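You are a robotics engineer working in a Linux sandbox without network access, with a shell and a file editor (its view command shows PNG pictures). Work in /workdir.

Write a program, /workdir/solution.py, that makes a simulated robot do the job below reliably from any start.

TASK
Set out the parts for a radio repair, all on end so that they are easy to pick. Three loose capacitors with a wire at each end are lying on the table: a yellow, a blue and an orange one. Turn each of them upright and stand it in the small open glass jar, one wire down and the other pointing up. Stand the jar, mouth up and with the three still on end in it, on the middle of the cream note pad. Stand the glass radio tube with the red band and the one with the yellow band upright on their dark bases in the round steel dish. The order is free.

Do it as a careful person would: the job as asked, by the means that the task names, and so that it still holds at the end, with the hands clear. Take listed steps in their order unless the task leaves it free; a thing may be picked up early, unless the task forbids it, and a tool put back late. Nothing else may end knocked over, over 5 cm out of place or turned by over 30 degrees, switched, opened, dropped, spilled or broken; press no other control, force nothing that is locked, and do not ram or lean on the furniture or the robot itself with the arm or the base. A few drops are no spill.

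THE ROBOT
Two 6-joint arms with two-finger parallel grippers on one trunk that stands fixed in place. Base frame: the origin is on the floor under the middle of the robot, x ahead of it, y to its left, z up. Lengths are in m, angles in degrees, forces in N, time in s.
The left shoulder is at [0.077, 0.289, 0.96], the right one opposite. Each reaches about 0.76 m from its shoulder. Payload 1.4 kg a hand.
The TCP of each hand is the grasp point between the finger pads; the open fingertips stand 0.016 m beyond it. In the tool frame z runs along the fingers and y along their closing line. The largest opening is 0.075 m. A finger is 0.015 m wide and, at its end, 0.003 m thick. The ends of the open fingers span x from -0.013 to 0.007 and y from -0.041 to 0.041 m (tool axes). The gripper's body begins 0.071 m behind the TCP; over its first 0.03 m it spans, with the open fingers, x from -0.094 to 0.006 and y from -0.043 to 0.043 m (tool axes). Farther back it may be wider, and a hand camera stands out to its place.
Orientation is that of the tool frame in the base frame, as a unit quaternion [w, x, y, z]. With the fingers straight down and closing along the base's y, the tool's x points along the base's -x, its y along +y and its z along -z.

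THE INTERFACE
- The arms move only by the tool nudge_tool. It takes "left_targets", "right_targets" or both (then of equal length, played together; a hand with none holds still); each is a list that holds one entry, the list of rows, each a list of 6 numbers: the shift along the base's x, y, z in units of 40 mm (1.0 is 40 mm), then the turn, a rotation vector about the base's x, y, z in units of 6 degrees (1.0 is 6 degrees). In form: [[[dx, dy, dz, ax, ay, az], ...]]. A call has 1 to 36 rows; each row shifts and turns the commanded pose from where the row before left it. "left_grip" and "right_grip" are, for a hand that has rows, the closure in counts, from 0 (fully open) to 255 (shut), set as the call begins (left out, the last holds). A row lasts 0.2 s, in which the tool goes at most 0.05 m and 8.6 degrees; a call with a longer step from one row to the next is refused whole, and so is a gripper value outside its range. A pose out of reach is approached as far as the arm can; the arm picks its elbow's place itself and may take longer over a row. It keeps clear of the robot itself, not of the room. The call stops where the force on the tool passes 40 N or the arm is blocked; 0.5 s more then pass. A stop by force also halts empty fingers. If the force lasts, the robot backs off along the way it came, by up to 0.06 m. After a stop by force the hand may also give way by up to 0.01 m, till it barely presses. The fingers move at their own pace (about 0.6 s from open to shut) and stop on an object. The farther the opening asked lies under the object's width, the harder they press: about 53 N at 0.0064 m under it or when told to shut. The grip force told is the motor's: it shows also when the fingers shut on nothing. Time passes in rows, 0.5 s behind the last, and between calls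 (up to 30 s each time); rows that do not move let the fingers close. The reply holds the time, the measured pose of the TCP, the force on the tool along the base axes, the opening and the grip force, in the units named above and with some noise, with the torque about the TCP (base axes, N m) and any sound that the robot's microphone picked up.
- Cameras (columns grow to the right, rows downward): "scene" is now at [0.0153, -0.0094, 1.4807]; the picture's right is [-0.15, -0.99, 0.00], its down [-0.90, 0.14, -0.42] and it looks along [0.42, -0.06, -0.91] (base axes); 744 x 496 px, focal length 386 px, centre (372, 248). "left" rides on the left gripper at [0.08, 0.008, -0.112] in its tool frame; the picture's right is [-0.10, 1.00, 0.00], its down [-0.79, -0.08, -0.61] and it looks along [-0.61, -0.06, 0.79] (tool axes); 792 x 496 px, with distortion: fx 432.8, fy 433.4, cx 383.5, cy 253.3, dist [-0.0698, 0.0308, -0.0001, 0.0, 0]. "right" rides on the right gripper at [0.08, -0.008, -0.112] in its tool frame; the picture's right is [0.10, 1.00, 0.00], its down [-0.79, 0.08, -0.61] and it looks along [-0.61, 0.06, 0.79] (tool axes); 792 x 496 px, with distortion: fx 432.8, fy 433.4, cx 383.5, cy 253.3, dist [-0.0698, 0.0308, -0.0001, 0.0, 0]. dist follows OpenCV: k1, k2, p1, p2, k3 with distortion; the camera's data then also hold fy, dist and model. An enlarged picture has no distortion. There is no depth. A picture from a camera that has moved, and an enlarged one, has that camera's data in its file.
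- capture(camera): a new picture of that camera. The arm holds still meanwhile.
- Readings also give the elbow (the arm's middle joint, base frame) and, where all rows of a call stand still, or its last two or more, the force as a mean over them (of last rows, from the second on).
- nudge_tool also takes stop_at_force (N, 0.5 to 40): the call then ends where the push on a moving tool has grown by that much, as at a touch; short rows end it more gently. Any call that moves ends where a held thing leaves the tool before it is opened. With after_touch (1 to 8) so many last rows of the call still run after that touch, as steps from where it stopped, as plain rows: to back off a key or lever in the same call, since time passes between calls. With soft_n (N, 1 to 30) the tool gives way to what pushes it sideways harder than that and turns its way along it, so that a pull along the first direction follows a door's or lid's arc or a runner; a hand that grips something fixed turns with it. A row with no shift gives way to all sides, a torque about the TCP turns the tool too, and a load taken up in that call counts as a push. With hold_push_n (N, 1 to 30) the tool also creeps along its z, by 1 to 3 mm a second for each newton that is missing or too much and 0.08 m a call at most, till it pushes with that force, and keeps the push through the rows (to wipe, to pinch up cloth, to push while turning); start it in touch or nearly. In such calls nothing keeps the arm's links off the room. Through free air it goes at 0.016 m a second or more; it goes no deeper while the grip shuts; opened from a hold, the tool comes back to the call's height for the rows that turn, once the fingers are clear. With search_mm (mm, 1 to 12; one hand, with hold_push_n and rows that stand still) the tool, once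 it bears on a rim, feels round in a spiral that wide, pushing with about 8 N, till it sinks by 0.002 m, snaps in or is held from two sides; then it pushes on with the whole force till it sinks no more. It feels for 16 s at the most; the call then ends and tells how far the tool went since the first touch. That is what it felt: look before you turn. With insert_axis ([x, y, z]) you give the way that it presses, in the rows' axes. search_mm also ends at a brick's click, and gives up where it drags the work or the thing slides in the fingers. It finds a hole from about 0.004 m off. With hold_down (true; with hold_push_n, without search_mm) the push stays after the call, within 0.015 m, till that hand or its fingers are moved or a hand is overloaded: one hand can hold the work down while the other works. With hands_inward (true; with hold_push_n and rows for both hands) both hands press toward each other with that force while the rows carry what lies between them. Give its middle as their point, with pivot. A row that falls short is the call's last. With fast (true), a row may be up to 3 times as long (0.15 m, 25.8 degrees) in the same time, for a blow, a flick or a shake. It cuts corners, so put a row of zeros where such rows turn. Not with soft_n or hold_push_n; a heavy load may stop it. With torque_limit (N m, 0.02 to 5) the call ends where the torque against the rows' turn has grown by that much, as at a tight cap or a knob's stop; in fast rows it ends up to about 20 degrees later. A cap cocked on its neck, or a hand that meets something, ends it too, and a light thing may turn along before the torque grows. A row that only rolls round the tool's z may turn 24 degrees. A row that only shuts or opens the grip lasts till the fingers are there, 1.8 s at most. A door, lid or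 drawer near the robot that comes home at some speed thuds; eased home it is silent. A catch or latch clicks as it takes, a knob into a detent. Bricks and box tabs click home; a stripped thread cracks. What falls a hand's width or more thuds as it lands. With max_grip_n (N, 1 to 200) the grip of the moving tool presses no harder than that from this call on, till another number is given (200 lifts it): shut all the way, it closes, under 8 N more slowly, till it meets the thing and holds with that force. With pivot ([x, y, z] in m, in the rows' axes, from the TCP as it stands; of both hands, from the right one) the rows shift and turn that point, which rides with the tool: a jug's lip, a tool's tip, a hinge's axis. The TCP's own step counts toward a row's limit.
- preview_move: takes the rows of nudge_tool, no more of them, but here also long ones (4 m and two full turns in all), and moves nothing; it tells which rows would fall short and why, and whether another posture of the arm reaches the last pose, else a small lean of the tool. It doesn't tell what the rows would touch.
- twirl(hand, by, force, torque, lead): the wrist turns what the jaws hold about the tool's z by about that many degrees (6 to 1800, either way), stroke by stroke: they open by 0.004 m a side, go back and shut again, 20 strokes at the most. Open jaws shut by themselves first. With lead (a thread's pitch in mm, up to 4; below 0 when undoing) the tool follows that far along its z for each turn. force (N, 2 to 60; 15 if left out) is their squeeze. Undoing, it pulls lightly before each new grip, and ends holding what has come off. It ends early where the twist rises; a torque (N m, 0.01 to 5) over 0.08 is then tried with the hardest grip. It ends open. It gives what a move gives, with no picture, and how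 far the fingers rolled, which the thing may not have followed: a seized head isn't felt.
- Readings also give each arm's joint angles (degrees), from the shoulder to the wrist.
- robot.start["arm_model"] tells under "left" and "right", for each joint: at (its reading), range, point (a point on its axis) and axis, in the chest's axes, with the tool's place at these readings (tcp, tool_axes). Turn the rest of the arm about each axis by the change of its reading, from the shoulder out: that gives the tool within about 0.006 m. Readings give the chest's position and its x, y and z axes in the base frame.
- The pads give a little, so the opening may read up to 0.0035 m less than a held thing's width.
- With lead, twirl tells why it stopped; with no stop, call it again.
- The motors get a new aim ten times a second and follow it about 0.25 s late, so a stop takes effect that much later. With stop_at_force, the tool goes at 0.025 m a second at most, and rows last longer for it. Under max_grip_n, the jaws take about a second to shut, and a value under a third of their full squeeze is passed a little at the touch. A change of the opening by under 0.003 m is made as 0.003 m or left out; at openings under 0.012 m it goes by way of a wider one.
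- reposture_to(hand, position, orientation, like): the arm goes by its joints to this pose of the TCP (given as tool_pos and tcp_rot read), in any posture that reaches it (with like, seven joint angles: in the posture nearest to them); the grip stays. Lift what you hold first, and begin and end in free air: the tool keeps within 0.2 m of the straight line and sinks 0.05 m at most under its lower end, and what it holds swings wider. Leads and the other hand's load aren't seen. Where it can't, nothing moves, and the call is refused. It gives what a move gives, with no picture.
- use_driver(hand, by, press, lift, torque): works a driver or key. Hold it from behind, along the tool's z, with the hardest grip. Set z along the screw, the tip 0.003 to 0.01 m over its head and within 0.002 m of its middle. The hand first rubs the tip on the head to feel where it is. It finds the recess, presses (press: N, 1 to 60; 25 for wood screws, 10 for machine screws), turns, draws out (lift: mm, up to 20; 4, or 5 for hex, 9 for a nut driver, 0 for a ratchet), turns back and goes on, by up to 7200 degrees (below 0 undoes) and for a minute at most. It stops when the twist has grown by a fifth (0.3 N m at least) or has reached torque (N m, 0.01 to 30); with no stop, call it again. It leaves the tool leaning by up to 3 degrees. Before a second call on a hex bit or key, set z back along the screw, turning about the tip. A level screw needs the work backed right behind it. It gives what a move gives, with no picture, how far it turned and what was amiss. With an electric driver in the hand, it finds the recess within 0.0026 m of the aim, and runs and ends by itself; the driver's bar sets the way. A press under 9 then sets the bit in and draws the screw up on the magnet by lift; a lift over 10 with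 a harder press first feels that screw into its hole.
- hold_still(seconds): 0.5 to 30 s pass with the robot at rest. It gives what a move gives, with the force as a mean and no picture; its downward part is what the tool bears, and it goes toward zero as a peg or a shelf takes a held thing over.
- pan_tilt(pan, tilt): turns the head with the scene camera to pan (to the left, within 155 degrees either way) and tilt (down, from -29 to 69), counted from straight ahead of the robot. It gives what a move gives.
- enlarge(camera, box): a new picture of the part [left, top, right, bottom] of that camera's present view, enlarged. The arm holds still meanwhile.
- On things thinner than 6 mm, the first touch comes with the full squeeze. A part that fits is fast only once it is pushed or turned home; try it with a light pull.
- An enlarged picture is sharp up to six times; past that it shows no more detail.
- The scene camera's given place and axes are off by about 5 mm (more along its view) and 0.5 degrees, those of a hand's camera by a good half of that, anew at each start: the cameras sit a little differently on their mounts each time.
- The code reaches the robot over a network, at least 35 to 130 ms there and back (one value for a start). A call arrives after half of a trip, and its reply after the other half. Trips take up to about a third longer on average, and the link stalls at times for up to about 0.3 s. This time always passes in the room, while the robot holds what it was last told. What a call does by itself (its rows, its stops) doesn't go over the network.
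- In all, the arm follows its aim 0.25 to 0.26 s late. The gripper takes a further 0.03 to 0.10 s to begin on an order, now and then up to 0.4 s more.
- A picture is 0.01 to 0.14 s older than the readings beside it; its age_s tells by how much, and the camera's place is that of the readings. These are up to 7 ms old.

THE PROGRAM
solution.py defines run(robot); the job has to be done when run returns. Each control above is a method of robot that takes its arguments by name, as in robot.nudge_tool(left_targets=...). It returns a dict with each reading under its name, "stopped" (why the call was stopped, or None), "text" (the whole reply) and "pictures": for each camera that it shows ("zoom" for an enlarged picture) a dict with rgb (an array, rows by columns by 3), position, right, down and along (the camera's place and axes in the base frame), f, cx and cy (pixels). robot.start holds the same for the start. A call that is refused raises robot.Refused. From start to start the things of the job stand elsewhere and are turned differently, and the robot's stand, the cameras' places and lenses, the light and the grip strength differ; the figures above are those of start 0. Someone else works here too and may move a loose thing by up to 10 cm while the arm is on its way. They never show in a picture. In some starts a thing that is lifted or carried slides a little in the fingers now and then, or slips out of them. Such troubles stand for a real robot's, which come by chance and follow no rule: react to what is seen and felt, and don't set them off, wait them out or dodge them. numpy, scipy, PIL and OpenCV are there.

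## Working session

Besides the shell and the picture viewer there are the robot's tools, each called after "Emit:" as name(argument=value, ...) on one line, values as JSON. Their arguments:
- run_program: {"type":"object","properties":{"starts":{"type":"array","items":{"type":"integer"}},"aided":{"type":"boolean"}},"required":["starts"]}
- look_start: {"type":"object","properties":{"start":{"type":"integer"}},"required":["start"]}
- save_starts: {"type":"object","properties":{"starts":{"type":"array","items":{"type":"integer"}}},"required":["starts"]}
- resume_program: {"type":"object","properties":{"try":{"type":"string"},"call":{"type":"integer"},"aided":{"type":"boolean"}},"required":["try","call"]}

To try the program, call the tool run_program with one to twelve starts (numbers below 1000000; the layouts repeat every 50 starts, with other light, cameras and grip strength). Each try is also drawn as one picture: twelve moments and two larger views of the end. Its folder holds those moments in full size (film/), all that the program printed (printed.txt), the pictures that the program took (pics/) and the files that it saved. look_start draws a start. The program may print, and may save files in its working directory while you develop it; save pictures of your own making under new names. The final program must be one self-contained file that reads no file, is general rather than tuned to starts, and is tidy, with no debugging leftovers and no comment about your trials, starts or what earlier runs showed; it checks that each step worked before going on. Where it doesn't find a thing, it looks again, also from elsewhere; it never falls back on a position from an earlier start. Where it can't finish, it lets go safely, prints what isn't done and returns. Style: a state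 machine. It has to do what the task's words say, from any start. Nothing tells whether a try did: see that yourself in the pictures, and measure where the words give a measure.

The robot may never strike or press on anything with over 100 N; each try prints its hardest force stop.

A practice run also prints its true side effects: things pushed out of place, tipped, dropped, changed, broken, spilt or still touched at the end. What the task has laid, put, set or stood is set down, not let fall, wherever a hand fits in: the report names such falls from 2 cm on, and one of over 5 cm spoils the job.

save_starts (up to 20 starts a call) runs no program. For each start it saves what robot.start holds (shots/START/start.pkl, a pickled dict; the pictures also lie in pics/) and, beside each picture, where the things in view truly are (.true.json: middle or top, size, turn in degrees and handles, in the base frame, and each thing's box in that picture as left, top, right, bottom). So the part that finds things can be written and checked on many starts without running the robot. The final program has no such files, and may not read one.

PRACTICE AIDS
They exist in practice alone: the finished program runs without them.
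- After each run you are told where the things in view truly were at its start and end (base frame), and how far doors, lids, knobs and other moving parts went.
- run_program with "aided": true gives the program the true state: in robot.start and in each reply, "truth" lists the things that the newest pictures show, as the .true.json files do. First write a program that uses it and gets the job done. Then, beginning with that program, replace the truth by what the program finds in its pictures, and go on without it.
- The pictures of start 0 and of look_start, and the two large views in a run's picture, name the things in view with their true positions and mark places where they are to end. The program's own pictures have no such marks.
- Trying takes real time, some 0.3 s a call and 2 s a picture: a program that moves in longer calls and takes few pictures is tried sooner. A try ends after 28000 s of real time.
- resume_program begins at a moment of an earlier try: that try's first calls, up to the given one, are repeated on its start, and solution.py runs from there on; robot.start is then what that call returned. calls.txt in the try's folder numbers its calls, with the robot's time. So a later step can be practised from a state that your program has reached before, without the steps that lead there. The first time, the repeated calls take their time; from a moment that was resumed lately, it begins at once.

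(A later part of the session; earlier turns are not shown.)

```bash
cd /workdir; cat src/h_plan.py
```

```text
# ---------------------------------------------------------------- planning

GRIP_AT = {"capacitor": 7 * MM, "tube": 45 * MM, "jar": 27 * MM}
GAPE = {"capacitor": 18 * MM, "tube": 30 * MM, "jar": 26 * MM}
RELEASE_GAPE = {"capacitor": 6 * MM, "tube": 16 * MM, "jar": 20 * MM}
OVER_ALL = TABLE + 125 * MM
OVER_JAR = 72 * MM
BACK = 45 * MM
FAR = 30 * MM


def hand_corners(width):
    return np.vstack([on_finger(FINGER, side, width) for side in (-1, 1)] + [solid.points for solid in HAND_SOLIDS])


def lowest(pose, points):
    return pose.apply(points)[:, 2].min()


def hand_clearance(pose, width, cloud):
    """How far the gripper is from the nearest point of a cloud, up to FAR."""
    local = pose.inverse().apply(cloud)
    local = local[(np.abs(local - [0, 0, -0.1]) < [0.105 + FAR, 0.062 + FAR, 0.116 + FAR]).all(axis=1)]
    if not len(local):
        return FAR
    beside = np.column_stack([local[:, 0], np.abs(local[:, 1]) - width / 2, local[:, 2]])
    return min(FAR, FINGER_SOLID.distance(beside).min(), *(solid.distance(local).min() for solid in HAND_SOLIDS))


def thing_clearance(thing, pose, cloud):
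    local = pose.inverse().apply(cloud[np.linalg.norm(cloud - pose.p, axis=1) < 0.1 + FAR])
    local = local[np.hypot(local[:, 0], local[:, 1]) < thing.width / 2 + FAR]
    return min(FAR, thing.distance(local).min()) if len(local) else FAR


def backed(pose, distance):
    return pose.shifted(-pose.axis * distance)


@dataclass(frozen=True)
class Grasp:
    """A way to take a thing. On a lying one the heading counts from the way its axis points."""
    side: str
    thing: Thing
    heading: float
    tilt: float
    lean: float = 0.0
    lying: bool = False

    @property
    def opening(self):
        return min(OPEN, self.thing.width + GAPE[self.thing.kind])

    def held_pose(self, pose):
        """The thing's pose, a capacitor's axis pointing to the end that is to go up."""
        if self.thing.kind == "capacitor" and np.cos(self.heading) > 0:
            return Pose(pose.p, pose.R @ np.diag([1.0, -1.0, -1.0]))
        return pose

    def tool_pose(self, pose):
        spot = self.held_pose(pose).apply(UP * GRIP_AT[self.thing.kind])
        if not self.lying:
            return Pose(spot, hand_axes(self.heading, self.tilt, self.lean))
        axes = hand_axes(heading_of(pose.axis) + self.heading, self.tilt, self.lean)
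        depth = min(self.thing.width / 2, 12 * MM)
        tool = Pose(spot - axes @ [2 * MM, 0, 12 * MM], axes)
        tips = np.vstack([on_finger(FINGER[:4], side, self.thing.width) for side in (-1, 1)])
        return tool.shifted(UP * (spot[2] - depth - lowest(tool, tips)))

    def in_hand(self, tool, pose):
        """Where the thing comes to lie in the tool frame when the fingers close on it."""
        held = tool.inverse() @ self.held_pose(pose)
        axis = unit(held.axis * [1, 0, 1])
        spot = held.apply(UP * GRIP_AT[self.thing.kind]) * [1, 0, 1]
        return Pose(spot - axis * GRIP_AT[self.thing.kind], axes_along(axis, (0, 1, 0)))


@dataclass(frozen=True)
class Placing:
    """Where the tool lets a thing go, and from how far along which way it comes down."""
    tool: Pose
    rise: float
    score: float
    base: Thing
    way: np.ndarray


class Planner:
    """Chooses grasps, places and paths that the arms can reach and that keep clear of all else."""

    def __init__(self, bench):
        self.bench, self.world = bench, bench.world

    def cloud(self, near=None, without=()):
        parts = [self.bench.cloud(thing) for thing in self.bench.on_bench() if thing not in without]
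        cloud = np.vstack([self.bench.clutter] + parts)
        return cloud if near is None else cloud[flat_distance(cloud, near) < 0.3]

    def bearing(self, side, place):
        return heading_of(place - self.bench.chains[side].points[0])

    def room(self, side, *poses):
        """How far from their limits the joints stay in these poses; below zero out of reach."""
        least = np.inf
        for pose in poses:
            q = self.world.joints_for(side, pose)
            least = min(least, -1.0 if q is None else self.bench.chains[side].room(q))
            if least < 0:
                break
        return least

    # -- grasps

    def _grasp_choices(self, side, thing, any_way):
        """Grasps, each with a cost for how far it is from the best way to hold the thing."""
        pose = self.bench.pose(thing)
        if self.bench.is_upright(thing):
            for off, tilt in itertools.product(range(-90, 91, 15), (20, 30, 40, 48, 56)):
                yield (Grasp(side, thing, self.bearing(side, pose.p) + off * DEG, tilt * DEG),
                       abs(tilt - 32) / 60 + abs(off) / 300)
            return
        ends = (0, 180) if thing.kind == "capacitor" or any_way else (180,)
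        tilts = (0, 15, 30, 45) if any_way else (35, 40, 46)
        skews = (0, -15, 15, -28, 28) if any_way else (0, -12, 12)
        for end, tilt, skew, lean in itertools.product(ends, tilts, skews, (0, -8, 8, -16, 16)):
            yield (Grasp(side, thing, (end + skew) * DEG, tilt * DEG, lean * DEG, lying=True),
                   abs(tilt - 40) / 100 + abs(skew) / 30 + (lean / 15) ** 2)

    def grasps(self, side, thing, any_way=False):
        """The grasps that can be made, with their scores, the best first."""
        pose = self.bench.pose(thing)
        others, own = self.cloud(pose.p, [thing, self.bench.pad]), self.bench.cloud(thing)
        rated = []
        for grasp, cost in self._grasp_choices(side, thing, any_way):
            tool = grasp.tool_pose(pose)
            sweep = [tool, backed(tool, BACK / 2), backed(tool, BACK), tool.shifted(UP * 30 * MM)]
            room = self.room(side, *sweep)
            if room < 2 * DEG or lowest(tool, HAND_SOLIDS[-1].points) < TABLE + 12 * MM:
                continue
            clear = min(hand_clearance(spot, grasp.opening, others) for spot in sweep)
            if clear > 2 * MM and hand_clearance(tool, grasp.opening, own) > 0:
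                rated.append((min(clear / (12 * MM), 1.2) + min(room / (30 * DEG), 0.5) - cost, grasp))
        return sorted(rated, key=lambda pair: -pair[0])

    # -- places

    def _spun(self, side, held, place, axis, spins):
        """The reachable tool poses that bring the held thing's origin and axis there."""
        axes, from_thing = axes_along(axis, UP if abs(axis[2]) < 0.7 else (1, 0, 0)), held.inverse()
        for spin in spins:
            tool = Pose(place, axes @ turn(UP * spin * DEG)) @ from_thing
            if tool.axis[2] < -0.3:
                room = self.room(side, tool)
                if room > DEG:
                    yield tool, min(room / (30 * DEG), 0.5)

    def _set_down(self, side, thing, held, spots, base=None, rise=20 * MM):
        """The best way to set a thing down at one of the spots: (origin, axis, cost)."""
        cloud = self.cloud(spots[0][0] if base else None, [thing, self.bench.pad] + self.bench.riders(thing))
        opening, best = min(OPEN, thing.width + RELEASE_GAPE[thing.kind]), None
        for place, axis, cost in spots:
            near = cloud[flat_distance(cloud, place) < 0.3]
            spins = range(0, 360, 15) if abs(axis[2]) > 0.7 else (90, 270)
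            for tool, ease in self._spun(side, held, place, axis, spins):
                sweep = [tool, tool.shifted(UP * rise / 2), tool.shifted(UP * rise), backed(tool, BACK)]
                if self.room(side, *sweep[2:]) < 0 or lowest(tool, hand_corners(opening)[18:]) < TABLE + 10 * MM:
                    continue
                clear = min(thing_clearance(thing, tool @ held, near),
                            *(hand_clearance(spot, opening, near) for spot in sweep))
                score = (min(clear / (12 * MM), 1.2) + ease - cost
                         - 0.1 * abs(wrap(heading_of(tool.axis) - self.bearing(side, place))))
                if clear > 3 * MM and (best is None or score > best.score):
                    best = Placing(tool, rise, score, base, UP)
        return best

    def on_pad(self, side, thing, held):
        middle = self.bench.pose(self.bench.pad).apply(UP * PAD_SIZE[2])
        return self._set_down(side, thing, held, [(middle, UP, 0.0)], self.bench.pad)

    def in_dish(self, side, thing, held):
        middle = self.bench.pose(self.bench.dish).p + UP * DISH_FLOOR[0]
        outward = self.bearing(side, middle)
        spots = [(middle + level(outward + off * DEG) * 27 * MM, UP, abs(off) / 400) for off in range(-180, 180, 30)]
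        return self._set_down(side, thing, held, spots, self.bench.dish, rise=45 * MM)

    def _ways_into_jar(self, side, thing, held, azimuths):
        """Placings with the capacitor leaning to the rim and as low as the hand fits, by azimuth."""
        jar = self.bench.jar
        place, glass = self.bench.pose(jar), self.bench.cloud(jar)
        around = self.cloud(place.p, [thing, jar, self.bench.pad] + self.bench.riders(jar))
        opening = thing.width + RELEASE_GAPE[thing.kind]
        for index, azimuth in enumerate(azimuths):
            slot = leaning(thing, place, azimuth, gap=3 * MM)
            for tool, ease in self._spun(side, held, slot.p, slot.axis, range(0, 360, 15)):
                drops = list(itertools.dropwhile(
                    lambda drop: hand_clearance(tool.shifted(slot.axis * drop), opening, glass) < 2.5 * MM,
                    np.arange(2, 15, 2) * MM))
                if not drops or self.room(side, tool.shifted(slot.axis * OVER_JAR)) < 0:
                    continue
                low = tool.shifted(slot.axis * drops[0])
                clear = min(hand_clearance(low, opening, around), lowest(low, hand_corners(opening)) - TABLE - 6 * MM)
                for drop in drops * bool(clear > 4 * MM):
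                    score = min(clear / (12 * MM), 1.0) + ease - drop / (9 * MM)
                    yield index, Placing(tool.shifted(slot.axis * drop), OVER_JAR - drop, score, jar, slot.axis)

    def in_jar(self, side, thing, held):
        """The way in that keeps best clear of those that are in, and leaves room for those to come."""
        bench, azimuths = self.bench, np.arange(0, 360, 20) * DEG
        ways = list(self._ways_into_jar(side, thing, held, azimuths))
        if not ways:
            return None
        slots, placings = np.array([index for index, _ in ways]), [placing for _, placing in ways]
        to_thing = [(placing.tool @ held).inverse() for placing in placings]
        shifts, turns = np.array([pose.p for pose in to_thing]), np.array([pose.R.T for pose in to_thing])
        fingers = [held.inverse().apply(on_finger(FINGER, sign, thing.width + MM)) for sign in (-1, 1)]
        swept = [Convex(np.vstack([points, points + UP * OVER_JAR])) for points in fingers]
        body = thing.body.points

        def scores(cloud):
            local = cloud[cloud[:, 2] > bench.pose(bench.jar).p[2] + 28 * MM] @ turns + shifts[:, None]
            girth = np.interp(local[..., 2], body[:, 2].min() - [6 * MM, 0.0], [0.0, thing.width / 2])
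            gaps = np.min([flat_distance(local, 0) - girth] + [solid.distance(local) for solid in swept], axis=0)
            return [placing.score for placing in placings] + gaps.min(axis=1, initial=5 * MM) / (2 * MM)

        inmates = bench.riders(bench.jar)
        now = scores(np.vstack([np.zeros((0, 3))] + [bench.cloud(other) for other in inmates]))
        later = np.full(len(azimuths), now.max())
        if len(inmates) < 2:
            beside = np.array([np.minimum(now, scores(leaning(thing, bench.pose(bench.jar), azimuth).apply(thing.surface)))
                               for azimuth in azimuths])
            later = beside.max(axis=1)
            if not inmates:
                last = np.minimum(beside[:, None], beside[None]).max(axis=2)
                later = np.minimum(beside, last[:, slots]).max(axis=1)
            later = (np.roll(later, 1) + later + np.roll(later, -1)) / 3
        best = np.argmax(np.minimum(now, later[slots]) + 0.5 * (now + later[slots]))
        return replace(placings[best], score=now[best])

    def at_goal(self, side, thing, held):
        return {"capacitor": self.in_jar, "tube": self.in_dish, "jar": self.on_pad}[thing.kind](side, thing, held)

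    def can_finish(self, side, thing, held):
        if thing.kind == "capacitor":
            return any(self._ways_into_jar(side, thing, held, np.arange(0, 360, 90) * DEG))
        return self.at_goal(side, thing, held) is not None

    def goal_of(self, thing):
        return {"capacitor": self.bench.jar, "tube": self.bench.dish, "jar": self.bench.pad}[thing.kind]

    def finisher(self, thing):
        """The arm that stands nearer to where the thing is to go."""
        return "left" if self.bench.pose(self.goal_of(thing)).p[1] > 0 else "right"

    def on_free_spot(self, side, thing, held):
        """A free place on the bench from which the finishing arm can take the thing well."""
        finisher = self.finisher(thing)
        shoulder = self.bench.chains[finisher].points[0]
        rows, columns = np.nonzero(self.bench.room[::15, ::15] > 45 * MM)
        places = on_map(15 * rows, 15 * columns)
        known = np.vstack([self.bench.cloud(other) for other in self.bench.on_bench() if other is not thing])
        space = cKDTree(known[:, :2]).query(places[:, :2])[0]
        costs = (np.abs(flat_distance(places, shoulder) - 0.42) / 0.1 - np.minimum(space, 0.1) / 0.05
                 + np.maximum(flat_distance(places, self.bench.chains[side].points[0]) - 0.45, 0) / 0.1)
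        costs[(space < 45 * MM) | (flat_distance(places, shoulder) > 0.56)] = np.inf
        spots = []
        for index in np.argsort(costs)[:60:4]:
            place, cost = places[index], costs[index] + 2
            if np.isinf(cost) or self.bench.floor(place):
                continue
            outward = self.bearing(finisher, place)
            if thing.kind != "capacitor":
                spots.append((place, UP, cost))
            if thing.kind == "capacitor" or abs(held.axis[2]) < 0.75:
                spots += [(place + UP * thing.width / 2, level(outward + (180 + off) * DEG),
                           cost + min(abs(off), 180 - abs(off)) / 100 + (thing.kind != "capacitor"))
                          for off in (0, -25, 25, -50, 50) + (180, -155, 155, -130, 130) * (thing.kind == "capacitor")]
        return self._set_down(side, thing, held, spots) if spots else None

    def choose_grasp(self, thing):
        """A grasp from which the thing can be brought to its goal, or else to a better place."""
        pose, finisher = self.bench.pose(thing), self.finisher(thing)
        sides = sorted(SIDES, key=lambda side: side != finisher)
        direct = []
        for side in sides:
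            tried = set()
            for score, grasp in self.grasps(side, thing):
                if grasp.tilt not in tried:
                    tried.add(grasp.tilt)
                    if self.can_finish(side, thing, grasp.in_hand(grasp.tool_pose(pose), pose)):
                        direct.append((score, grasp))
                        break
            if direct and direct[-1][0] > 0.6:
                return direct[-1][1], True
        direct = max(direct, key=lambda pair: pair[0], default=(-np.inf, None))
        detours = sorted((pair for side in sides for pair in self.grasps(side, thing, any_way=True)[:3]),
                         key=lambda pair: -pair[0])
        for score, grasp in detours:
            if score > direct[0] + 0.5 and self.on_free_spot(grasp.side, thing, grasp.in_hand(grasp.tool_pose(pose), pose)):
                return grasp, False
        return direct[1], True

    # -- paths

    def vantage(self, side, choices):
        """A pose over all things from which the hand's camera sees a place: the first choice in reach."""
        for place, heading, tilt, lean in choices:
            axes = hand_axes(heading, tilt, lean)
            tool = Pose(place + axes[:, 0] * 25 * MM, axes)
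            tool = backed(tool, (OVER_ALL - lowest(tool, hand_corners(OPEN))) / -tool.axis[2] + MM)
            if self.room(side, tool) > 2 * DEG and tool.p[0] > 0.2:
                return tool
        return None

    def beside(self, side, hover):
        """A pose near a hover from which the fingers do not hide what stands under the hover."""
        for lift, way in itertools.product((40 * MM, 15 * MM), (-hover.R[:, 0], hover.R[:, 1], -hover.R[:, 1])):
            pose = hover.shifted(level(heading_of(way)) * 70 * MM + UP * lift)
            if self.room(side, pose) > 0:
                return pose
        return hover

    def _line(self, side, start, end):
        path = [self.world.joints_for(side, spot) for spot in start.line_to(end, 15 * MM, 5 * DEG)]
        reachable = all(q is not None and self.bench.chains[side].room(q) > -3 * DEG for q in path)
        return path if reachable else None

    def _swing(self, side, start, end):
        first, last = self.world.joints_for(side, start), self.world.joints_for(side, end)
        if first is None or last is None:
            return None
        return list(np.linspace(first, last, 2 + int(np.abs(last - first).max() / (3 * DEG)))[1:])

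    def _raised(self, side, pose, height):
        """The pose lifted to a height, and drawn in as far as the arm needs for that."""
        if height <= pose.p[2]:
            return pose
        inward = -level(self.bearing(side, pose.p))
        for pull in np.linspace(0, 1, 5) * (height - pose.p[2]):
            raised = pose.shifted(UP * (height - pose.p[2]) + inward * pull)
            if self.room(side, raised) > 0:
                return raised
        return None

    def path(self, arm, goal, high=False):
        """Joint angles to a pose: up, across and down, as low as is clear, or over all things."""
        side, start = arm.side, arm.pose
        thing = next((thing for thing in self.bench.things if thing.holder == side), None)
        cloud = self.cloud(without=[self.bench.pad])
        corners = hand_corners(arm.width)

        def clearance(pose):
            gaps = [hand_clearance(pose, arm.width, cloud), lowest(pose, corners) - TABLE]
            if thing:
                held = pose @ self.world.pose(thing)
                gaps += [thing_clearance(thing, held, cloud), lowest(held, thing.surface) - TABLE]
            return min(gaps)

        def is_clear(path, margin, floor=0.0):
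            poses = (self.world.tool(side, Posture(q, np.zeros(6))) for q in path)
            return all(clearance(pose) > margin and lowest(pose, corners) > floor for pose in poses)

        at_ends = min(clearance(start), clearance(goal), 12 * MM) - 2 * MM
        for height in min(start.p[2], goal.p[2]) + np.arange(0, 0.3, 0.02):
            first, last = self._raised(side, start, height), self._raised(side, goal, height)
            if first is None or last is None:
                continue
            up, down = self._line(side, start, first), self._line(side, last, goal)
            if up is None or down is None or not is_clear(down, at_ends):
                continue
            short = np.linalg.norm(last.p - first.p) < 0.15
            for across in (self._line(side, first, last), self._swing(side, first, last)):
                if across and is_clear(across, at_ends if short else 12 * MM, (OVER_ALL - 5 * MM) * high):
                    return up + across + down
        raise Setback(f"no clear path for the {side} arm")
```

```bash
cd /workdir; cat src/i_job.py; cat dev/hooks.py
```

```text
# ---------------------------------------------------------------- the job

class Job:
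    """The state machine. Each state is a method that returns the next state, or None at the end.

    prepare -> survey -> calibrate -> survey -> choose -> approach -> take -> carry
    -> set_down or insert -> release -> survey -> ... -> finish

    A survey that misses a thing leads to search, and a Setback in any state leads to recover.
    """

    PARKED = np.array([0.24, 0.5, 1.0])
    ASIDE = np.array([0.42, 0.55, 0.92])
    HEAD = {"pan": 0, "tilt": 57}
    TRIAL_VIEWS = [(0, 10, 0), (60, 25, 0), (115, -40, 0), (0, 0, 15), (-60, 25, 0), (-115, -40, 0)]
    GRIP_FORCE = {"capacitor": 20, "tube": 20, "jar": 25}
    MOST_TRIES, MOST_SEARCHES, MOST_SETBACKS = 6, 4, 30

    def __init__(self, robot):
        self.robot = robot
        self.bench = Bench(robot)
        self.world = self.bench.world
        self.planner = Planner(self.bench)
        self.arms = {side: Arm(robot, side, self.bench.chains[side], self.world) for side in SIDES}
        self.tries = {thing: 0 for thing in self.bench.things}
        self.calibrations = self.searches = self.setbacks = self.failed_placings = 0
        self.calibrated = self.direct = False
        self.arm = self.thing = self.grasp = self.placing = self.target = None

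    def run(self):
        state = self.prepare
        while state:
            try:
                state = state()
            except Setback as setback:
                print(f"Setback: {setback}.")
                self.setbacks += 1
                state = self.recover if self.setbacks < self.MOST_SETBACKS else self.finish

    # -- what the states share

    def travel(self, arm, goal, step=FAST, high=False):
        arm.follow(self.planner.path(arm, goal, high), step)

    def park(self, arm):
        sign = SIDES[arm.side]
        pose = Pose(self.PARKED * [1, sign, 1], hand_axes(40 * DEG * sign))
        if np.linalg.norm(arm.pose.p - pose.p) > 0.05:
            self.travel(arm, pose, high=True)

    def expect(self, *things, glimpses=()):
        """Takes a picture with the working hand, which must show the things where they should be.

        The `glimpses` may be out of sight, but they must not be seen to be gone.
        """
        found, missed = self.bench.look(self.arm, things + glimpses)
        for thing in things + glimpses:
            if thing in missed or thing in things and thing not in found:
                raise Setback(f"the {thing.name} is not seen where it should be")

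    def is_gripping(self):
        return -5 * MM < self.arm.width - self.thing.width < 3 * MM

    def is_done(self, thing):
        bench, goal = self.bench, self.planner.goal_of(thing)
        if thing not in bench.on_bench() or goal.frame is None:
            return False
        if thing.kind == "capacitor":
            return bench.in_jar(thing)
        reach = 12 * MM if thing.kind == "jar" else 46 * MM
        return bench.pose(thing).axis[2] > 0.95 and flat_distance(bench.pose(thing).p, bench.pose(goal).p) < reach

    def undone(self):
        bench = self.bench
        order = bench.tubes + [bench.jar] + sorted(bench.capacitors, key=lambda thing: -thing.width)
        return [thing for thing in order if not self.is_done(thing)]

    def plan_placing(self):
        """Chooses where the held thing goes; the target is kept relative to what it is put on."""
        bench, planner, side, thing = self.bench, self.planner, self.arm.side, self.thing
        self.placing = planner.at_goal(side, thing, bench.pose(thing)) if self.direct else None
        self.placing = self.placing or planner.on_free_spot(side, thing, bench.pose(thing))
        if self.placing is None:
            raise Setback(f"there is no way to set the {thing.name} down")
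        self.target = (self.placing.tool @ bench.pose(thing)).shifted(-self.anchor())

    def anchor(self):
        return self.bench.pose(self.placing.base).p if self.placing.base else np.zeros(3)

    def aim(self, above=0.0):
        """The tool pose that holds the thing so far above its target, by the newest estimates."""
        return self.target.shifted(self.anchor() + self.placing.way * above) @ self.bench.pose(self.thing).inverse()

    # -- looking

    def prepare(self):
        self.robot.pan_tilt(**self.HEAD)
        return self.survey

    def survey(self):
        self.thing = None
        for arm in self.arms.values():
            self.park(arm)
        changed = self.bench.survey()
        if not self.calibrated:
            self.calibrated = self.calibrations > (1 if changed else 0)
            if not self.calibrated:
                return self.calibrate
        if self.bench.lost() and self.searches < self.MOST_SEARCHES:
            return self.search
        return self.choose

    def calibrate(self):
        """Each hand looks at the things from several sides, which shows the errors of its arm."""
        bench, planner = self.bench, self.planner
        self.calibrations += 1
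        middle = np.mean([bench.pose(thing).p for thing in bench.on_bench()] + [(0.45, 0.0, TABLE)], axis=0)
        for side, arm in self.arms.items():
            self.arm = arm
            self.world.forget_arm(side)
            bearing = planner.bearing(side, middle + [0, 0.1 * SIDES[side], 0])
            places = [np.r_[arm.chain.points[0][:2], TABLE] + level(bearing) * reach
                      for reach in (0.42, 0.38, 0.34, 0.3)]
            for count, (off, tilt, lean) in enumerate(self.TRIAL_VIEWS):
                pose = planner.vantage(side, [(place, bearing + off * DEG, tilt * DEG, lean * DEG)
                                              for place in places])
                if pose is not None:
                    self.travel(arm, pose, high=True)
                    bench.look(arm, fingertips=count < 3)
            self.park(arm)
        return self.survey

    def search(self):
        """Looks for what the head camera does not find, with the hand cameras and from several places."""
        bench, planner = self.bench, self.planner
        self.searches += 1
        places = [bench.pose(thing).p for thing in (bench.jar, bench.dish) if thing.frame is not None]
        places += [np.array([x, y, TABLE]) for y in (0.4, 0.15, -0.15, -0.4) for x in (0.38, 0.52)]
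        for place in places:
            self.arm = arm = self.arms["left" if place[1] > 0 else "right"]
            heading = planner.bearing(arm.side, place) + (0, 60, -60, 30)[self.searches % 4] * DEG
            pose = planner.vantage(arm.side, [(place - level(heading) * back, heading, tilt * DEG, 0.0)
                                              for back in (0.0, 0.05) for tilt in (0, 15, 30)])
            if pose is None:
                continue
            for other in self.arms.values():
                if other is not arm:
                    self.park(other)
            arm.open_to(OPEN)
            self.travel(arm, pose, high=True)
            sighting = bench.hand_view(arm)
            sighting.match(bench.on_bench())
            bench.search(sighting, bench.lost())
            if not bench.lost():
                self.park(arm)
                return self.choose
        return self.survey

    def choose(self):
        """Takes up the first thing that is not done; one that has failed often waits for the others."""
        bench = self.bench
        for thing in sorted(self.undone(), key=lambda thing: self.tries[thing] // 3):
            if self.tries[thing] >= self.MOST_TRIES or {thing, self.planner.goal_of(thing)} & set(bench.lost()):
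                continue
            self.grasp, self.direct = self.planner.choose_grasp(thing)
            if self.grasp:
                self.tries[thing] += 1
                self.thing, self.arm = thing, self.arms[self.grasp.side]
                return self.approach
        return self.finish

    # -- moving a thing

    def approach(self):
        arm, grasp, thing = self.arm, self.grasp, self.thing
        arm.open_to(grasp.opening)
        tool = grasp.tool_pose(self.bench.pose(thing))
        heading, bearing = heading_of(-tool.R[:, 0]), self.planner.bearing(arm.side, tool.p)
        vantage = self.planner.vantage(arm.side, [(tool.p, heading, grasp.tilt, grasp.lean)] + [
            (tool.p, way, tilt * DEG, 0.0) for way in (heading, bearing) for tilt in (15, 30, 45)])
        if vantage is not None:
            self.travel(arm, vantage, high=True)
            self.expect(thing)
        self.travel(arm, backed(grasp.tool_pose(self.bench.pose(thing)), BACK), 1.5 * CAREFUL)
        self.expect(thing)
        return self.take

    def take(self):
        arm, grasp, thing = self.arm, self.grasp, self.thing

        def aim():
            return grasp.tool_pose(self.bench.pose(thing))

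        arm.settle_at(backed(aim(), BACK), within=4 * MM)
        if grasp.lying:
            arm.line_to(aim().shifted(UP * 10 * MM), CAREFUL)
            self.expect(thing)
            arm.settle_at(aim().shifted(UP * 6 * MM), GENTLE)
            arm.touch_down(aim())
        else:
            arm.line_to(aim(), CAREFUL)
            self.expect(thing)
            arm.settle_at(aim(), GENTLE, within=2.5 * MM)
        held = grasp.in_hand(arm.pose, self.bench.pose(thing))
        arm.grip(self.GRIP_FORCE[thing.kind])
        if not self.is_gripping():
            raise Setback(f"the fingers did not close on the {thing.name}")
        for rider in self.bench.riders(thing):
            rider.frame = None
        self.world.put(thing, held, np.r_[MM, 0.5 * MM, MM, DEG, DEG, DEG], holder=arm.side)
        self.failed_placings = 0
        arm.line_to(arm.pose.shifted(UP * 25 * MM), CAREFUL)
        self.expect(thing)
        return self.carry

    def carry(self):
        self.plan_placing()
        hover, base = self.aim(self.placing.rise), self.placing.base
        if base is self.bench.jar:
            hover = self.planner.beside(self.arm.side, hover)
        self.travel(self.arm, hover, 1.5 * CAREFUL)
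        self.expect(self.thing, *filter(None, [base]), glimpses=tuple(self.bench.riders(base)))
        return self.insert if base is self.bench.jar else self.set_down

    def set_down(self):
        arm, thing = self.arm, self.thing
        arm.settle_at(self.aim(self.placing.rise), within=4 * MM)
        arm.line_to(self.aim(10 * MM), CAREFUL)
        self.expect(thing)
        arm.settle_at(self.aim(6 * MM), GENTLE, within=5 * MM)
        arm.touch_down(self.aim())
        if arm.pose.p[2] - self.aim().p[2] > 6 * MM:
            raise Setback(f"the {thing.name} came down on something")
        return self.release

    def insert(self):
        """Lowers a capacitor into the jar along its own axis, in short steps."""
        arm, thing, bench = self.arm, self.thing, self.bench
        self.plan_placing()
        if self.placing.base is not bench.jar:
            return self.carry
        self.travel(arm, self.aim(self.placing.rise), CAREFUL)
        self.expect(thing, glimpses=(bench.pad,))
        arm.settle_at(self.aim(self.placing.rise - 4 * MM), GENTLE)
        for above in MM * np.array([48, 37, 26, 16, 7, 0]):
            if not arm.feel_to(self.aim(above)):
                raise Setback(f"the {thing.name} met something on its way into the jar")
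            if 10 * MM < above < 30 * MM:
                self.expect(thing, glimpses=(bench.pad,))
        return self.release

    def release(self):
        arm, thing, bench = self.arm, self.thing, self.bench
        pose = arm.pose @ bench.pose(thing)
        arm.open_to(min(OPEN, thing.width + RELEASE_GAPE[thing.kind]))
        if self.placing.base is not bench.jar:
            bench.rest(thing, bench.settled(thing, pose), 2 * MM)
            arm.line_to(backed(arm.pose, BACK), CAREFUL)
            bench.look(arm)
            return self.survey
        bench.rest(thing, leaning(thing, bench.pose(bench.jar), heading_of(pose.axis)))
        arm.line_to(arm.pose.shifted(self.placing.way * 58 * MM), CAREFUL / 2)
        self.travel(arm, self.planner.beside(arm.side, arm.pose.shifted(-UP * 25 * MM)))
        self.look_into_jar()
        return self.survey

    def look_into_jar(self):
        bench = self.bench
        for thing in bench.riders(bench.jar):
            bench.rest(thing, bench.pose(thing), 4 * MM)
        self.world.loosen(bench.jar, np.r_[1.5 * MM, 1.5 * MM, 0, 0, 0, 0])
        sighting = bench.hand_view(self.arm)
        _, missed = sighting.match(bench.on_bench())
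        bench.search(sighting, [thing for thing in missed if thing.kind == "capacitor"])

    # -- when something goes wrong

    def recover(self):
        """Frees the working hand; with a thing in it, it looks anew for where that is to go."""
        arm, thing = self.arm, self.thing
        if thing is None:
            return self.survey
        if thing.holder and not self.is_gripping():
            thing.holder = thing.frame = None
        if not thing.holder:
            if arm.width < self.grasp.opening - 5 * MM:
                arm.open_to(min(self.grasp.opening, max(arm.width, thing.width) + RELEASE_GAPE[thing.kind]))
            self.thing = None
            arm.line_to(backed(arm.pose, 15 * MM).shifted(UP * 25 * MM), CAREFUL)
            return self.survey
        self.failed_placings += 1
        if self.failed_placings > 5:
            return self.finish
        self.direct &= self.failed_placings < 3
        sign = SIDES[arm.side]
        self.travel(arm, Pose(self.ASIDE * [1, sign, 1], hand_axes(30 * DEG * sign, self.grasp.tilt)), 1.5 * CAREFUL)
        self.bench.survey(arms_away=False)
        self.direct &= self.planner.goal_of(thing).frame is not None
        return self.carry

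    def finish(self):
        for thing in self.undone():
            print(f"Not done: the {thing.name} is not in its place.")


def run(robot):
    Job(robot).run()
# debug wrapper: logs states, looks and errors against the truth (aided runs)
import os,traceback
class Spy:
    def __init__(s,r): s.r=r; s.start=r.start; s.Refused=r.Refused; s.T={}; s.n=0; s.t=0; s.fresh=set(); s.note(r.start); s.log=[]; s.tm={}
    def note(s,rep):
        if rep.get('truth'):
            s.T.update({t['name']:t for t in rep['truth']}); s.fresh={t['name'] for t in rep['truth']}
        s.t=rep.get('t',s.t)
    def __getattr__(s,name):
        f=getattr(s.r,name)
        def g(**k):
            s.n+=1; t0=time.time(); rep=f(**k); s.tm[name]=s.tm.get(name,0)+time.time()-t0; s.note(rep)
            if rep.get('stopped'): print('   STOP call',s.n,rep['text'][:300].replace('\n',' '))
            for line in rep.get('text','').split('\n'):
                if 'sound' in line.lower() or 'heard' in line.lower(): print('   call',s.n,line[:200])
            s.last=rep
            s.log.append((s.n,name,{a:b for a,b in k.items()},{a:b for a,b in rep.items() if a not in('pictures','text')}))
            return rep
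        return g
CENTRE={'tube with the red band':.042,'tube with the yellow band':.047,'jar':.026,'note pad':.002,'dish':.021}
def short(t): return 'fing' if t is None else {'capacitor':'c','tube':'t'}.get(t.kind,'')+(t.colour[0].upper() if t.kind in('capacitor','tube') else t.kind)
def err_of(job,th,sg=None):
    spy=job.robot
    if th is None or th.frame is None or TN[th.name] not in spy.fresh: return ''
    t=spy.T[TN[th.name]]; p=job.world.pose(th)
    if th.holder: p=(sg.tool if sg is not None and sg.view.side else job.arms[th.holder].pose)@p
    e=(p.apply(UP*CENTRE.get(th.name,0))-t['centre'])*1e3
    return '(%.1f %.1f %.1f'%tuple(e)+(' tilt %.0f/%s'%(np.degrees(np.arccos(abs(p.axis[2]))),t.get('tilt')) if th.holder or job.bench.in_jar(th) else '')+')'
_print=print
def print(*a,**k):
    with open('log.txt','a') as f: _print(*a,file=f)
    if str(a[0]).startswith(('Setback','END','Not','   STOP')): _print(*a)
def report(spy):
    T=spy.T; c=lambda n: np.array(T[TN[n]]['centre'])*1e3
    try:
        o='END jar-pad %s'%(c('jar')-c('note pad'))+' caps '+' '.join('%s/%s'%(c(k+' capacitor')-c('jar')+[0,0,26],T[TN[k+' capacitor']]['tilt']) for k in('orange','blue','yellow'))
        o+=' tubes '+' '.join('%s/%s'%(c('tube with the %s band'%k)-c('dish'),T[TN['tube with the %s band'%k]]['tilt']) for k in('red','yellow')); print(o.replace('.',''))
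    except KeyError: pass
def run(robot):
    spy=Spy(robot); job=Job(spy); os.makedirs('ov',exist_ok=True); t0=time.time(); views=[]
    om=Sighting.match
    def match(sg,things):
        f,m=om(sg,things)
        cv2.imwrite('ov/%03d_%s.jpg'%(spy.n,sg.view.side or 'head'),draw(sg,things or job.bench.things))
        if sg.view.side:
            focus=[job.thing]+([job.placing.base] if job.placing and job.placing.base else []) if job.thing else []
            print('   %d look %s found %s%s%s %s'%(spy.n,sg.view.side[0],','.join(short(t) for t in f),' MISSED '+','.join(short(t) for t in m) if m else '',' surprise %.0f'%sg.surprise if sg.surprise>15 else '',' '.join(short(t)+err_of(job,t,sg) for t in focus)))
        return f,m
    Sighting.match=match
    osv=Bench.survey
    def survey(b,*a,**k):
        ch=osv(b,*a,**k); print('   %d survey changed %s lost %s'%(spy.n,[short(t) for t in ch],[short(t) for t in b.things if t.frame is None]),' '.join(short(t)+err_of(job,t) for t in ch if t.frame is not None)); return ch
    Bench.survey=survey
    ofl=Arm.feel_to
    def feel(a,pose,*k):
        r=ofl(a,pose,*k); print('     feel',spy.n,(a.pose.p-pose.p)*1e3); return r
    Arm.feel_to=feel
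    otd=Arm.touch_down
    def touch(a,pose,*k):
        otd(a,pose,*k); print('     touch',spy.n,(a.pose.p-pose.p)*1e3)
    Arm.touch_down=touch
    opp=job.plan_placing
    def pp():
        opp(); P=job.placing; print('     plan',P.base and P.base.name,'h%.0f az%.0f rise%.0f s%.1f'%(heading_of(P.tool.axis)/DEG,heading_of(P.way)/DEG,P.rise*1e3,P.score))
    job.plan_placing=pp
    job.MOST_SETBACKS=6
    for name in STATES:
        def wrapd(fn,name=name):
            def g():
                if name not in('survey',): print('%d t=%.0f %s'%(spy.n,spy.t,name),*(([short(job.thing),job.grasp.side,'direct' if job.direct else 'DETOUR','h%.0f t%.0f l%.0f'%(job.grasp.heading/DEG,job.grasp.tilt/DEG,job.grasp.lean/DEG)] if name=='approach' else ['w %.1f'%(job.arm.width*1e3)] if name=='carry' else [])))
                return fn()
            return g
        if hasattr(job,name): setattr(job,name,wrapd(getattr(job,name)))
    try: job.run()
    except Exception: traceback.print_exc(file=sys.stdout)
    report(spy)
    print('END calls',spy.n,'t',spy.t,'real %.0f'%(time.time()-t0),{k:round(v) for k,v in spy.tm.items()})
    pickle.dump(spy.log,open('calls.pkl','wb'))
STATES=['prepare','survey','calibrate','choose','approach','take','carry','set_down','insert','release','recover','finish','search','wait','put_aside']
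STATES.remove('choose')
```

```bash
cd /workdir; cat src/a_geometry.py src/b_shapes.py
```

```text
"""Sets out the parts for a radio repair.

Two radio tubes are stood in the steel dish, the glass jar is stood on the middle of the note
pad, and three capacitors are turned upright and stood in the jar.

The program is a state machine (see Job). The head camera surveys the bench, the hand cameras
refine what it found, and one Kalman filter (see World) estimates both the places of the things
and the errors of the arms and cameras. After each thing the bench is surveyed anew, and the
next step is chosen from what is seen there.
"""
import itertools
from dataclasses import dataclass, replace
from functools import cached_property

import cv2
import numpy as np
from scipy.linalg import block_diag
from scipy.spatial import ConvexHull, cKDTree
from scipy.spatial.transform import Rotation

MM = 0.001
DEG = np.pi / 180
UP = np.array([0.0, 0.0, 1.0])
TABLE = 0.76
SIDES = {"left": 1, "right": -1}


class Setback(Exception):
    """A step did not work; the job goes on from a new look at the bench."""


# ---------------------------------------------------------------- geometry

def turn(vector):
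    return cv2.Rodrigues(np.asarray(vector, float))[0]


def turn_vector(matrix):
    return Rotation.from_matrix(matrix).as_rotvec()


def unit(vector):
    return vector / (np.linalg.norm(vector, axis=-1, keepdims=True) + 1e-12)


def level(heading):
    """The level unit vector with this heading."""
    return np.array([np.cos(heading), np.sin(heading), 0.0])


def heading_of(vector):
    return np.arctan2(vector[1], vector[0])


def wrap(angle):
    return (angle + np.pi) % (2 * np.pi) - np.pi


def angle_between(a, b):
    return np.arccos(np.clip(unit(a) @ unit(b), -1, 1))


def flat_distance(a, b):
    return np.linalg.norm((a - b)[..., :2], axis=-1)


def axes_along(z, towards=(1.0, 0.3, 0.2)):
    """Axes whose third one is z and whose first one faces `towards`."""
    z = unit(np.asarray(z, float))
    y = unit(np.cross(z, towards))
    return np.column_stack([np.cross(y, z), y, z])


def hand_axes(heading, tilt=0.0, lean=0.0):
    """Tool axes: fingers down, tilted to point along the heading, then leant to its left."""
    return turn(UP * heading) @ turn([lean, 0, 0]) @ turn([0, -tilt, 0]) @ np.diag([-1.0, 1.0, -1.0])


@dataclass(frozen=True)
class Pose:
    p: np.ndarray
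    R: np.ndarray

    def __matmul__(self, other):
        return Pose(self.p + self.R @ other.p, self.R @ other.R)

    def inverse(self):
        return Pose(-self.R.T @ self.p, self.R.T)

    def apply(self, points):
        return np.asarray(points) @ self.R.T + self.p

    def shifted(self, shift):
        return Pose(self.p + shift, self.R)

    def line_to(self, other, step=10 * MM, step_angle=3 * DEG):
        """Evenly spaced poses on the straight way to the other pose, this one left out."""
        way, twist = other.p - self.p, turn_vector(other.R @ self.R.T)
        count = int(max(np.linalg.norm(way) / step, np.linalg.norm(twist) / step_angle)) + 1
        return [Pose(self.p + way * t, turn(twist * t) @ self.R) for t in np.arange(1, count + 1) / count]

    @property
    def axis(self):
        return self.R[:, 2]


def pose_from(position, *axes):
    return Pose(np.array(position, float), Rotation.from_matrix(np.column_stack(axes)).as_matrix())


class Convex:
    """A convex solid."""

    def __init__(self, points):
        self.points = points
        planes = np.unique(ConvexHull(points).equations.round(7), axis=0)
        self.normals, self.offsets = planes[:, :3], planes[:, 3]

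    def distance(self, points):
        """A lower bound of the distance to each point; below zero inside."""
        return (points @ self.normals.T + self.offsets).max(axis=-1)

    def hides(self, eye, points, margin=0.0):
        """Whether the solid lies between the eye and each point."""
        start = self.normals @ eye + self.offsets - margin
        rate = (points - eye) @ self.normals.T + 1e-12
        crossing = -start / rate
        enter = np.where(rate < 0, crossing, 0.0).max(axis=1)
        leave = np.where(rate > 0, crossing, 1.0).min(axis=1)
        return np.maximum(enter, 0.0) < np.minimum(leave, 1.0)


def rings(profile, count=24):
    """Points on a body of revolution about z, from its (height, radius) pairs."""
    angle = np.arange(count) * 2 * np.pi / count
    return np.vstack([np.column_stack([r * np.cos(angle), r * np.sin(angle), np.full(count, z)])
                      for z, r in profile])


def box(xs, ys, zs):
    return np.array(list(itertools.product(xs, ys, zs)), float)


# ---------------------------------------------------------------- the arms

class Chain:
    """Kinematics of an arm: base yaw, three pitch joints, wrist yaw and roll."""

    MARGIN = 4 * DEG
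    LEAST_BEND = 17 * DEG

    def __init__(self, model, chest):
        self.moving = [i for i, (low, high) in enumerate(model["range"]) if low < high]
        self.at = np.radians(model["at"])[self.moving]
        self.limits = np.radians(model["range"])[self.moving]
        self.points = chest.apply(np.array(model["point"])[self.moving])
        self.axes = unit(np.array(model["axis"])[self.moving] @ chest.R.T)
        self.tool = chest @ pose_from(model["tcp"], *model["tool_axes"])

        base, shoulder, elbow, wrist, yaw_point, roll_point = self.points
        centre = roll_point + self.axes[5] * ((yaw_point - roll_point) @ self.axes[5])
        self.centre_in_tool = self.tool.inverse().apply(centre)
        self.shoulder = np.array([flat_distance(shoulder, base), shoulder[2]])
        self.links = [np.linalg.norm(b - a) for a, b in ((shoulder, elbow), (elbow, wrist), (wrist, centre))]
        self.signs = np.ones(6)
        self.zero = self._angles(self.tool)
        nudged = self._angles(self.forward(self.at + DEG)[0])
        self.signs = np.sign(wrap(nudged - self.zero))

    def forward(self, q):
        """The tool's pose, the joints' places and the Jacobian."""
        link, axes, points = Pose(np.zeros(3), np.eye(3)), [], []
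        for point, axis, angle in zip(self.points, self.axes, q - self.at):
            axes.append(link.R @ axis)
            points.append(link.apply(point))
            rotation = turn(axis * angle)
            link = link @ Pose(point - rotation @ point, rotation)
        tool, axes, points = link @ self.tool, np.array(axes), np.array(points)
        return tool, points, np.vstack([np.cross(axes, tool.p - points).T, axes.T])

    def _angles(self, pose):
        upper, fore, hand = self.links
        centre = pose.apply(self.centre_in_tool) - self.points[0] * [1, 1, 0]
        heading = heading_of(centre)
        x, _, z = (turn(-UP * heading) @ pose.R).T
        pitch = np.arctan2(z[0], -z[2])
        out = np.hypot(centre[0], centre[1]) - hand * np.sin(pitch) - self.shoulder[0]
        up = centre[2] + hand * np.cos(pitch) - self.shoulder[1]
        cosine = (out ** 2 + up ** 2 - upper ** 2 - fore ** 2) / (2 * upper * fore)
        if abs(cosine) > np.cos(self.LEAST_BEND / 2):
            return None
        bend = np.arccos(cosine)
        rise = np.arctan2(up, out) + np.arctan2(fore * np.sin(bend), upper + fore * np.cos(bend))
        normal = np.array([-np.cos(pitch), 0, -np.sin(pitch)])
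        roll = np.arctan2(np.cross(normal, x) @ z, normal @ x)
        return np.array([heading, rise, bend, pitch - rise + bend, np.arcsin(z[1]), roll])

    def inverse(self, pose):
        """The joint angles for a pose, limits aside, or None where it is too far."""
        angles = self._angles(pose)
        return None if angles is None else self.at + self.signs * wrap(angles - self.zero)

    def room(self, q):
        """How far a posture is from the nearest limit or from the stretched elbow."""
        bend = self.zero[2] + self.signs[2] * (q[2] - self.at[2])
        to_limits = np.minimum(q - self.limits[:, 0], self.limits[:, 1] - q).min()
        return min(to_limits - self.MARGIN, bend - self.LEAST_BEND)


# ---------------------------------------------------------------- shapes

OPEN = 75 * MM
FINGER = MM * np.array([
    (6.5, 0, 16), (-6.5, 0, 16), (6.5, 3.5, 16), (-6.5, 3.5, 16), (-66, 0, -44), (-94, 0, -60),
    (-94, 24, -62), (6.5, 0, -65), (6.5, 24, -62)])
FINGERTIP = MM * np.array([
    (6, 0.8, 16), (-5, 0.8, 16.3), (6, 3, 15.2), (-27.6, 0.8, -8), (6, 7.6, -10)])
FINGER_SOLID = Convex(FINGER)
HAND_SOLIDS = [
    Convex(MM * box((-94, 6), (-55, 55), (-95, -63))),
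    Convex(MM * box((-94, -12), (-32, 32), (-145, -95))),
    Convex(MM * box((-105, 15), (-55, 55), (-215, -135))),
    Convex(MM * np.vstack([box((68, 98), (-23, 23), (-137, -107)), box((-15,), (-20, 20), (-137, -112))])),
]


def on_finger(points, side, width):
    """Takes points of one finger's frame to the tool frame."""
    return (points + [0, width / 2, 0]) * [1, side, 1]


def from_finger(points, side, width):
    return points * [1, side, 1] - [0, width / 2, 0]


@dataclass(frozen=True, eq=False)
class Feature:
    """What a picture shows of a thing: the outline of a convex part, a thin line or a rim."""
    style: str
    colour: str
    contrast: float
    points: np.ndarray
    width: float = 0.0
    doubt: float = 0.3 * MM
    behind: Convex = None
    telling: bool = True


@dataclass(eq=False)
class Thing:
    """One of the things of the job. Its z axis is its axis of symmetry."""
    name: str
    kind: str
    colour: str
    features: list
    profile: np.ndarray
    frame: np.ndarray = None
    holder: str = None

    @property
    def width(self):
        return 2 * self.profile[:, 1].max()

    @cached_property
    def sections(self):
        """The profile's (height, radius) pairs, a few millimetres apart."""
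        steps = np.r_[0, np.cumsum(np.linalg.norm(np.diff(self.profile, axis=0), axis=1))]
        spots = np.union1d(steps, np.arange(0, steps[-1], 3 * MM + self.width / 20))
        return np.column_stack([np.interp(spots, steps, column) for column in self.profile.T])

    @cached_property
    def surface(self):
        if self.kind == "pad":
            return box(np.linspace(-0.5, 0.5, 16), np.linspace(-0.5, 0.5, 12), (1,)) * PAD_SIZE
        return np.vstack([rings([(z, r)], 1 + int(r / (0.8 * MM))) for z, r in self.sections])

    @cached_property
    def body(self):
        return Convex(rings(self.profile[self.profile[:, 1] > 0], 12))

    def hides(self, eye, points):
        """Whether it lies between the eye and each point, both given in its frame."""
        if self.kind in ("jar", "pad"):
            return np.zeros(len(points), bool)
        hidden = self.body.hides(eye, points)
        if self.kind == "dish" and eye[2] > DISH_RIM[0]:
            at_rim = eye + (points - eye) * (eye[2] - DISH_RIM[0]) / np.maximum(eye[2] - points[:, 2:], MM)
            hidden &= np.maximum(flat_distance(at_rim, 0), flat_distance(points, 0)) > DISH_RIM[1]
        return hidden

    def distance(self, points):
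        """How far each point, given in the thing's frame, is from it; below zero inside."""
        along = np.abs(points[:, 2:] - self.sections[:, 0])
        across = np.hypot(points[:, :1], points[:, 1:2]) - self.sections[:, 1]
        return np.where(along < 2 * MM, across, np.hypot(along, np.maximum(across, 0))).min(axis=1)


def circle(height, radius):
    points = rings([(height, radius)], 48)
    return np.vstack([points, points[:1]])


WIRE_END = 46.5 * MM
JAR_HEIGHT, JAR_NECK, JAR_FLOOR = 52 * MM, 18 * MM, 4 * MM
JAR_RING = (41 * MM, 21.5 * MM)
PAD_SIZE = MM * np.array([127, 90, 4])
DISH_RIM = (41 * MM, 73 * MM)
DISH_FLOOR = (14 * MM, 63 * MM)


def capacitor(colour, half_profile):
    half = MM * np.array(half_profile, float)
    body = np.vstack([half[::-1] * [-1, 1], half])
    wires = [Feature("line", "grey", 0.12, np.outer([half[-1, 0] + 4 * MM, WIRE_END - MM], end * UP),
                     width=MM, doubt=0.2 * MM, behind=Convex(rings(body, 12)), telling=False)
             for end in (-1, 1)]
    profile = np.vstack([(-WIRE_END, 0), (body[0, 0], 0), body, (body[-1, 0], 0), (WIRE_END, 0)])
    return Thing(f"{colour} capacitor", "capacitor", colour,
                 [Feature("outline", colour, 0.35, rings(body))] + wires, profile)


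def tube(colour, height):
    profile = MM * np.array([(0, 13), (22, 13), (36, 16), (52, 16), (height - 26, 11), (height - 15, 11),
                             (height - 8, 4), (height, 4)], float)
    features = [
        Feature("outline", "dark", 0.25, rings(MM * np.array([(0, 13), (22, 13)])),
                behind=Convex(rings(profile[1:] + [0, MM / 2], 12))),
        Feature("outline", colour, 0.3, rings(MM * np.array([(24, 14), (35, 16)])), doubt=MM,
                behind=Convex(rings(np.vstack([MM * np.array([36, 16.5]), profile[3:]]), 12))),
        Feature("outline", "yellow", 0.35, rings(MM * np.array([(height - 8, 3.65), (height, 3.65)]))),
    ]
    return Thing(f"tube with the {colour} band", "tube", colour, features, profile)


def things_of_the_job():
    jar_profile = MM * np.array([(0, 22), (4, 24.5), (32, 24.5), (42, 23), (44, 20.5), (52, 20.5)])
    jar_ring = Feature("line", "olive", 0.04, circle(*JAR_RING), width=3.5 * MM)
    pad_edge = Feature("outline", "cream", 0.05, box((-0.5, 0.5), (-0.5, 0.5), (0, 1)) * PAD_SIZE)
    dish_profile = MM * np.array([(14, 63), (42, 71), (42, 75), (0, 67)])
    dish_rim = Feature("rim", "grey", 0.15, circle(*DISH_RIM), doubt=1.5 * MM)
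    return [
        capacitor("blue", [(14, 6), (15, 5)]),
        capacitor("orange", [(10, 7), (13.5, 6.1), (16, 3.6), (17, 1)]),
        capacitor("yellow", [(11.5, 5), (13, 4), (13.5, 2.5)]),
        Thing("jar", "jar", "olive", [jar_ring], jar_profile),
        tube("red", 85),
        tube("yellow", 95),
        Thing("note pad", "pad", "cream", [pad_edge], np.array([(0, 0), (PAD_SIZE[2], 0)])),
        Thing("dish", "dish", "grey", [dish_rim], dish_profile),
    ]
```

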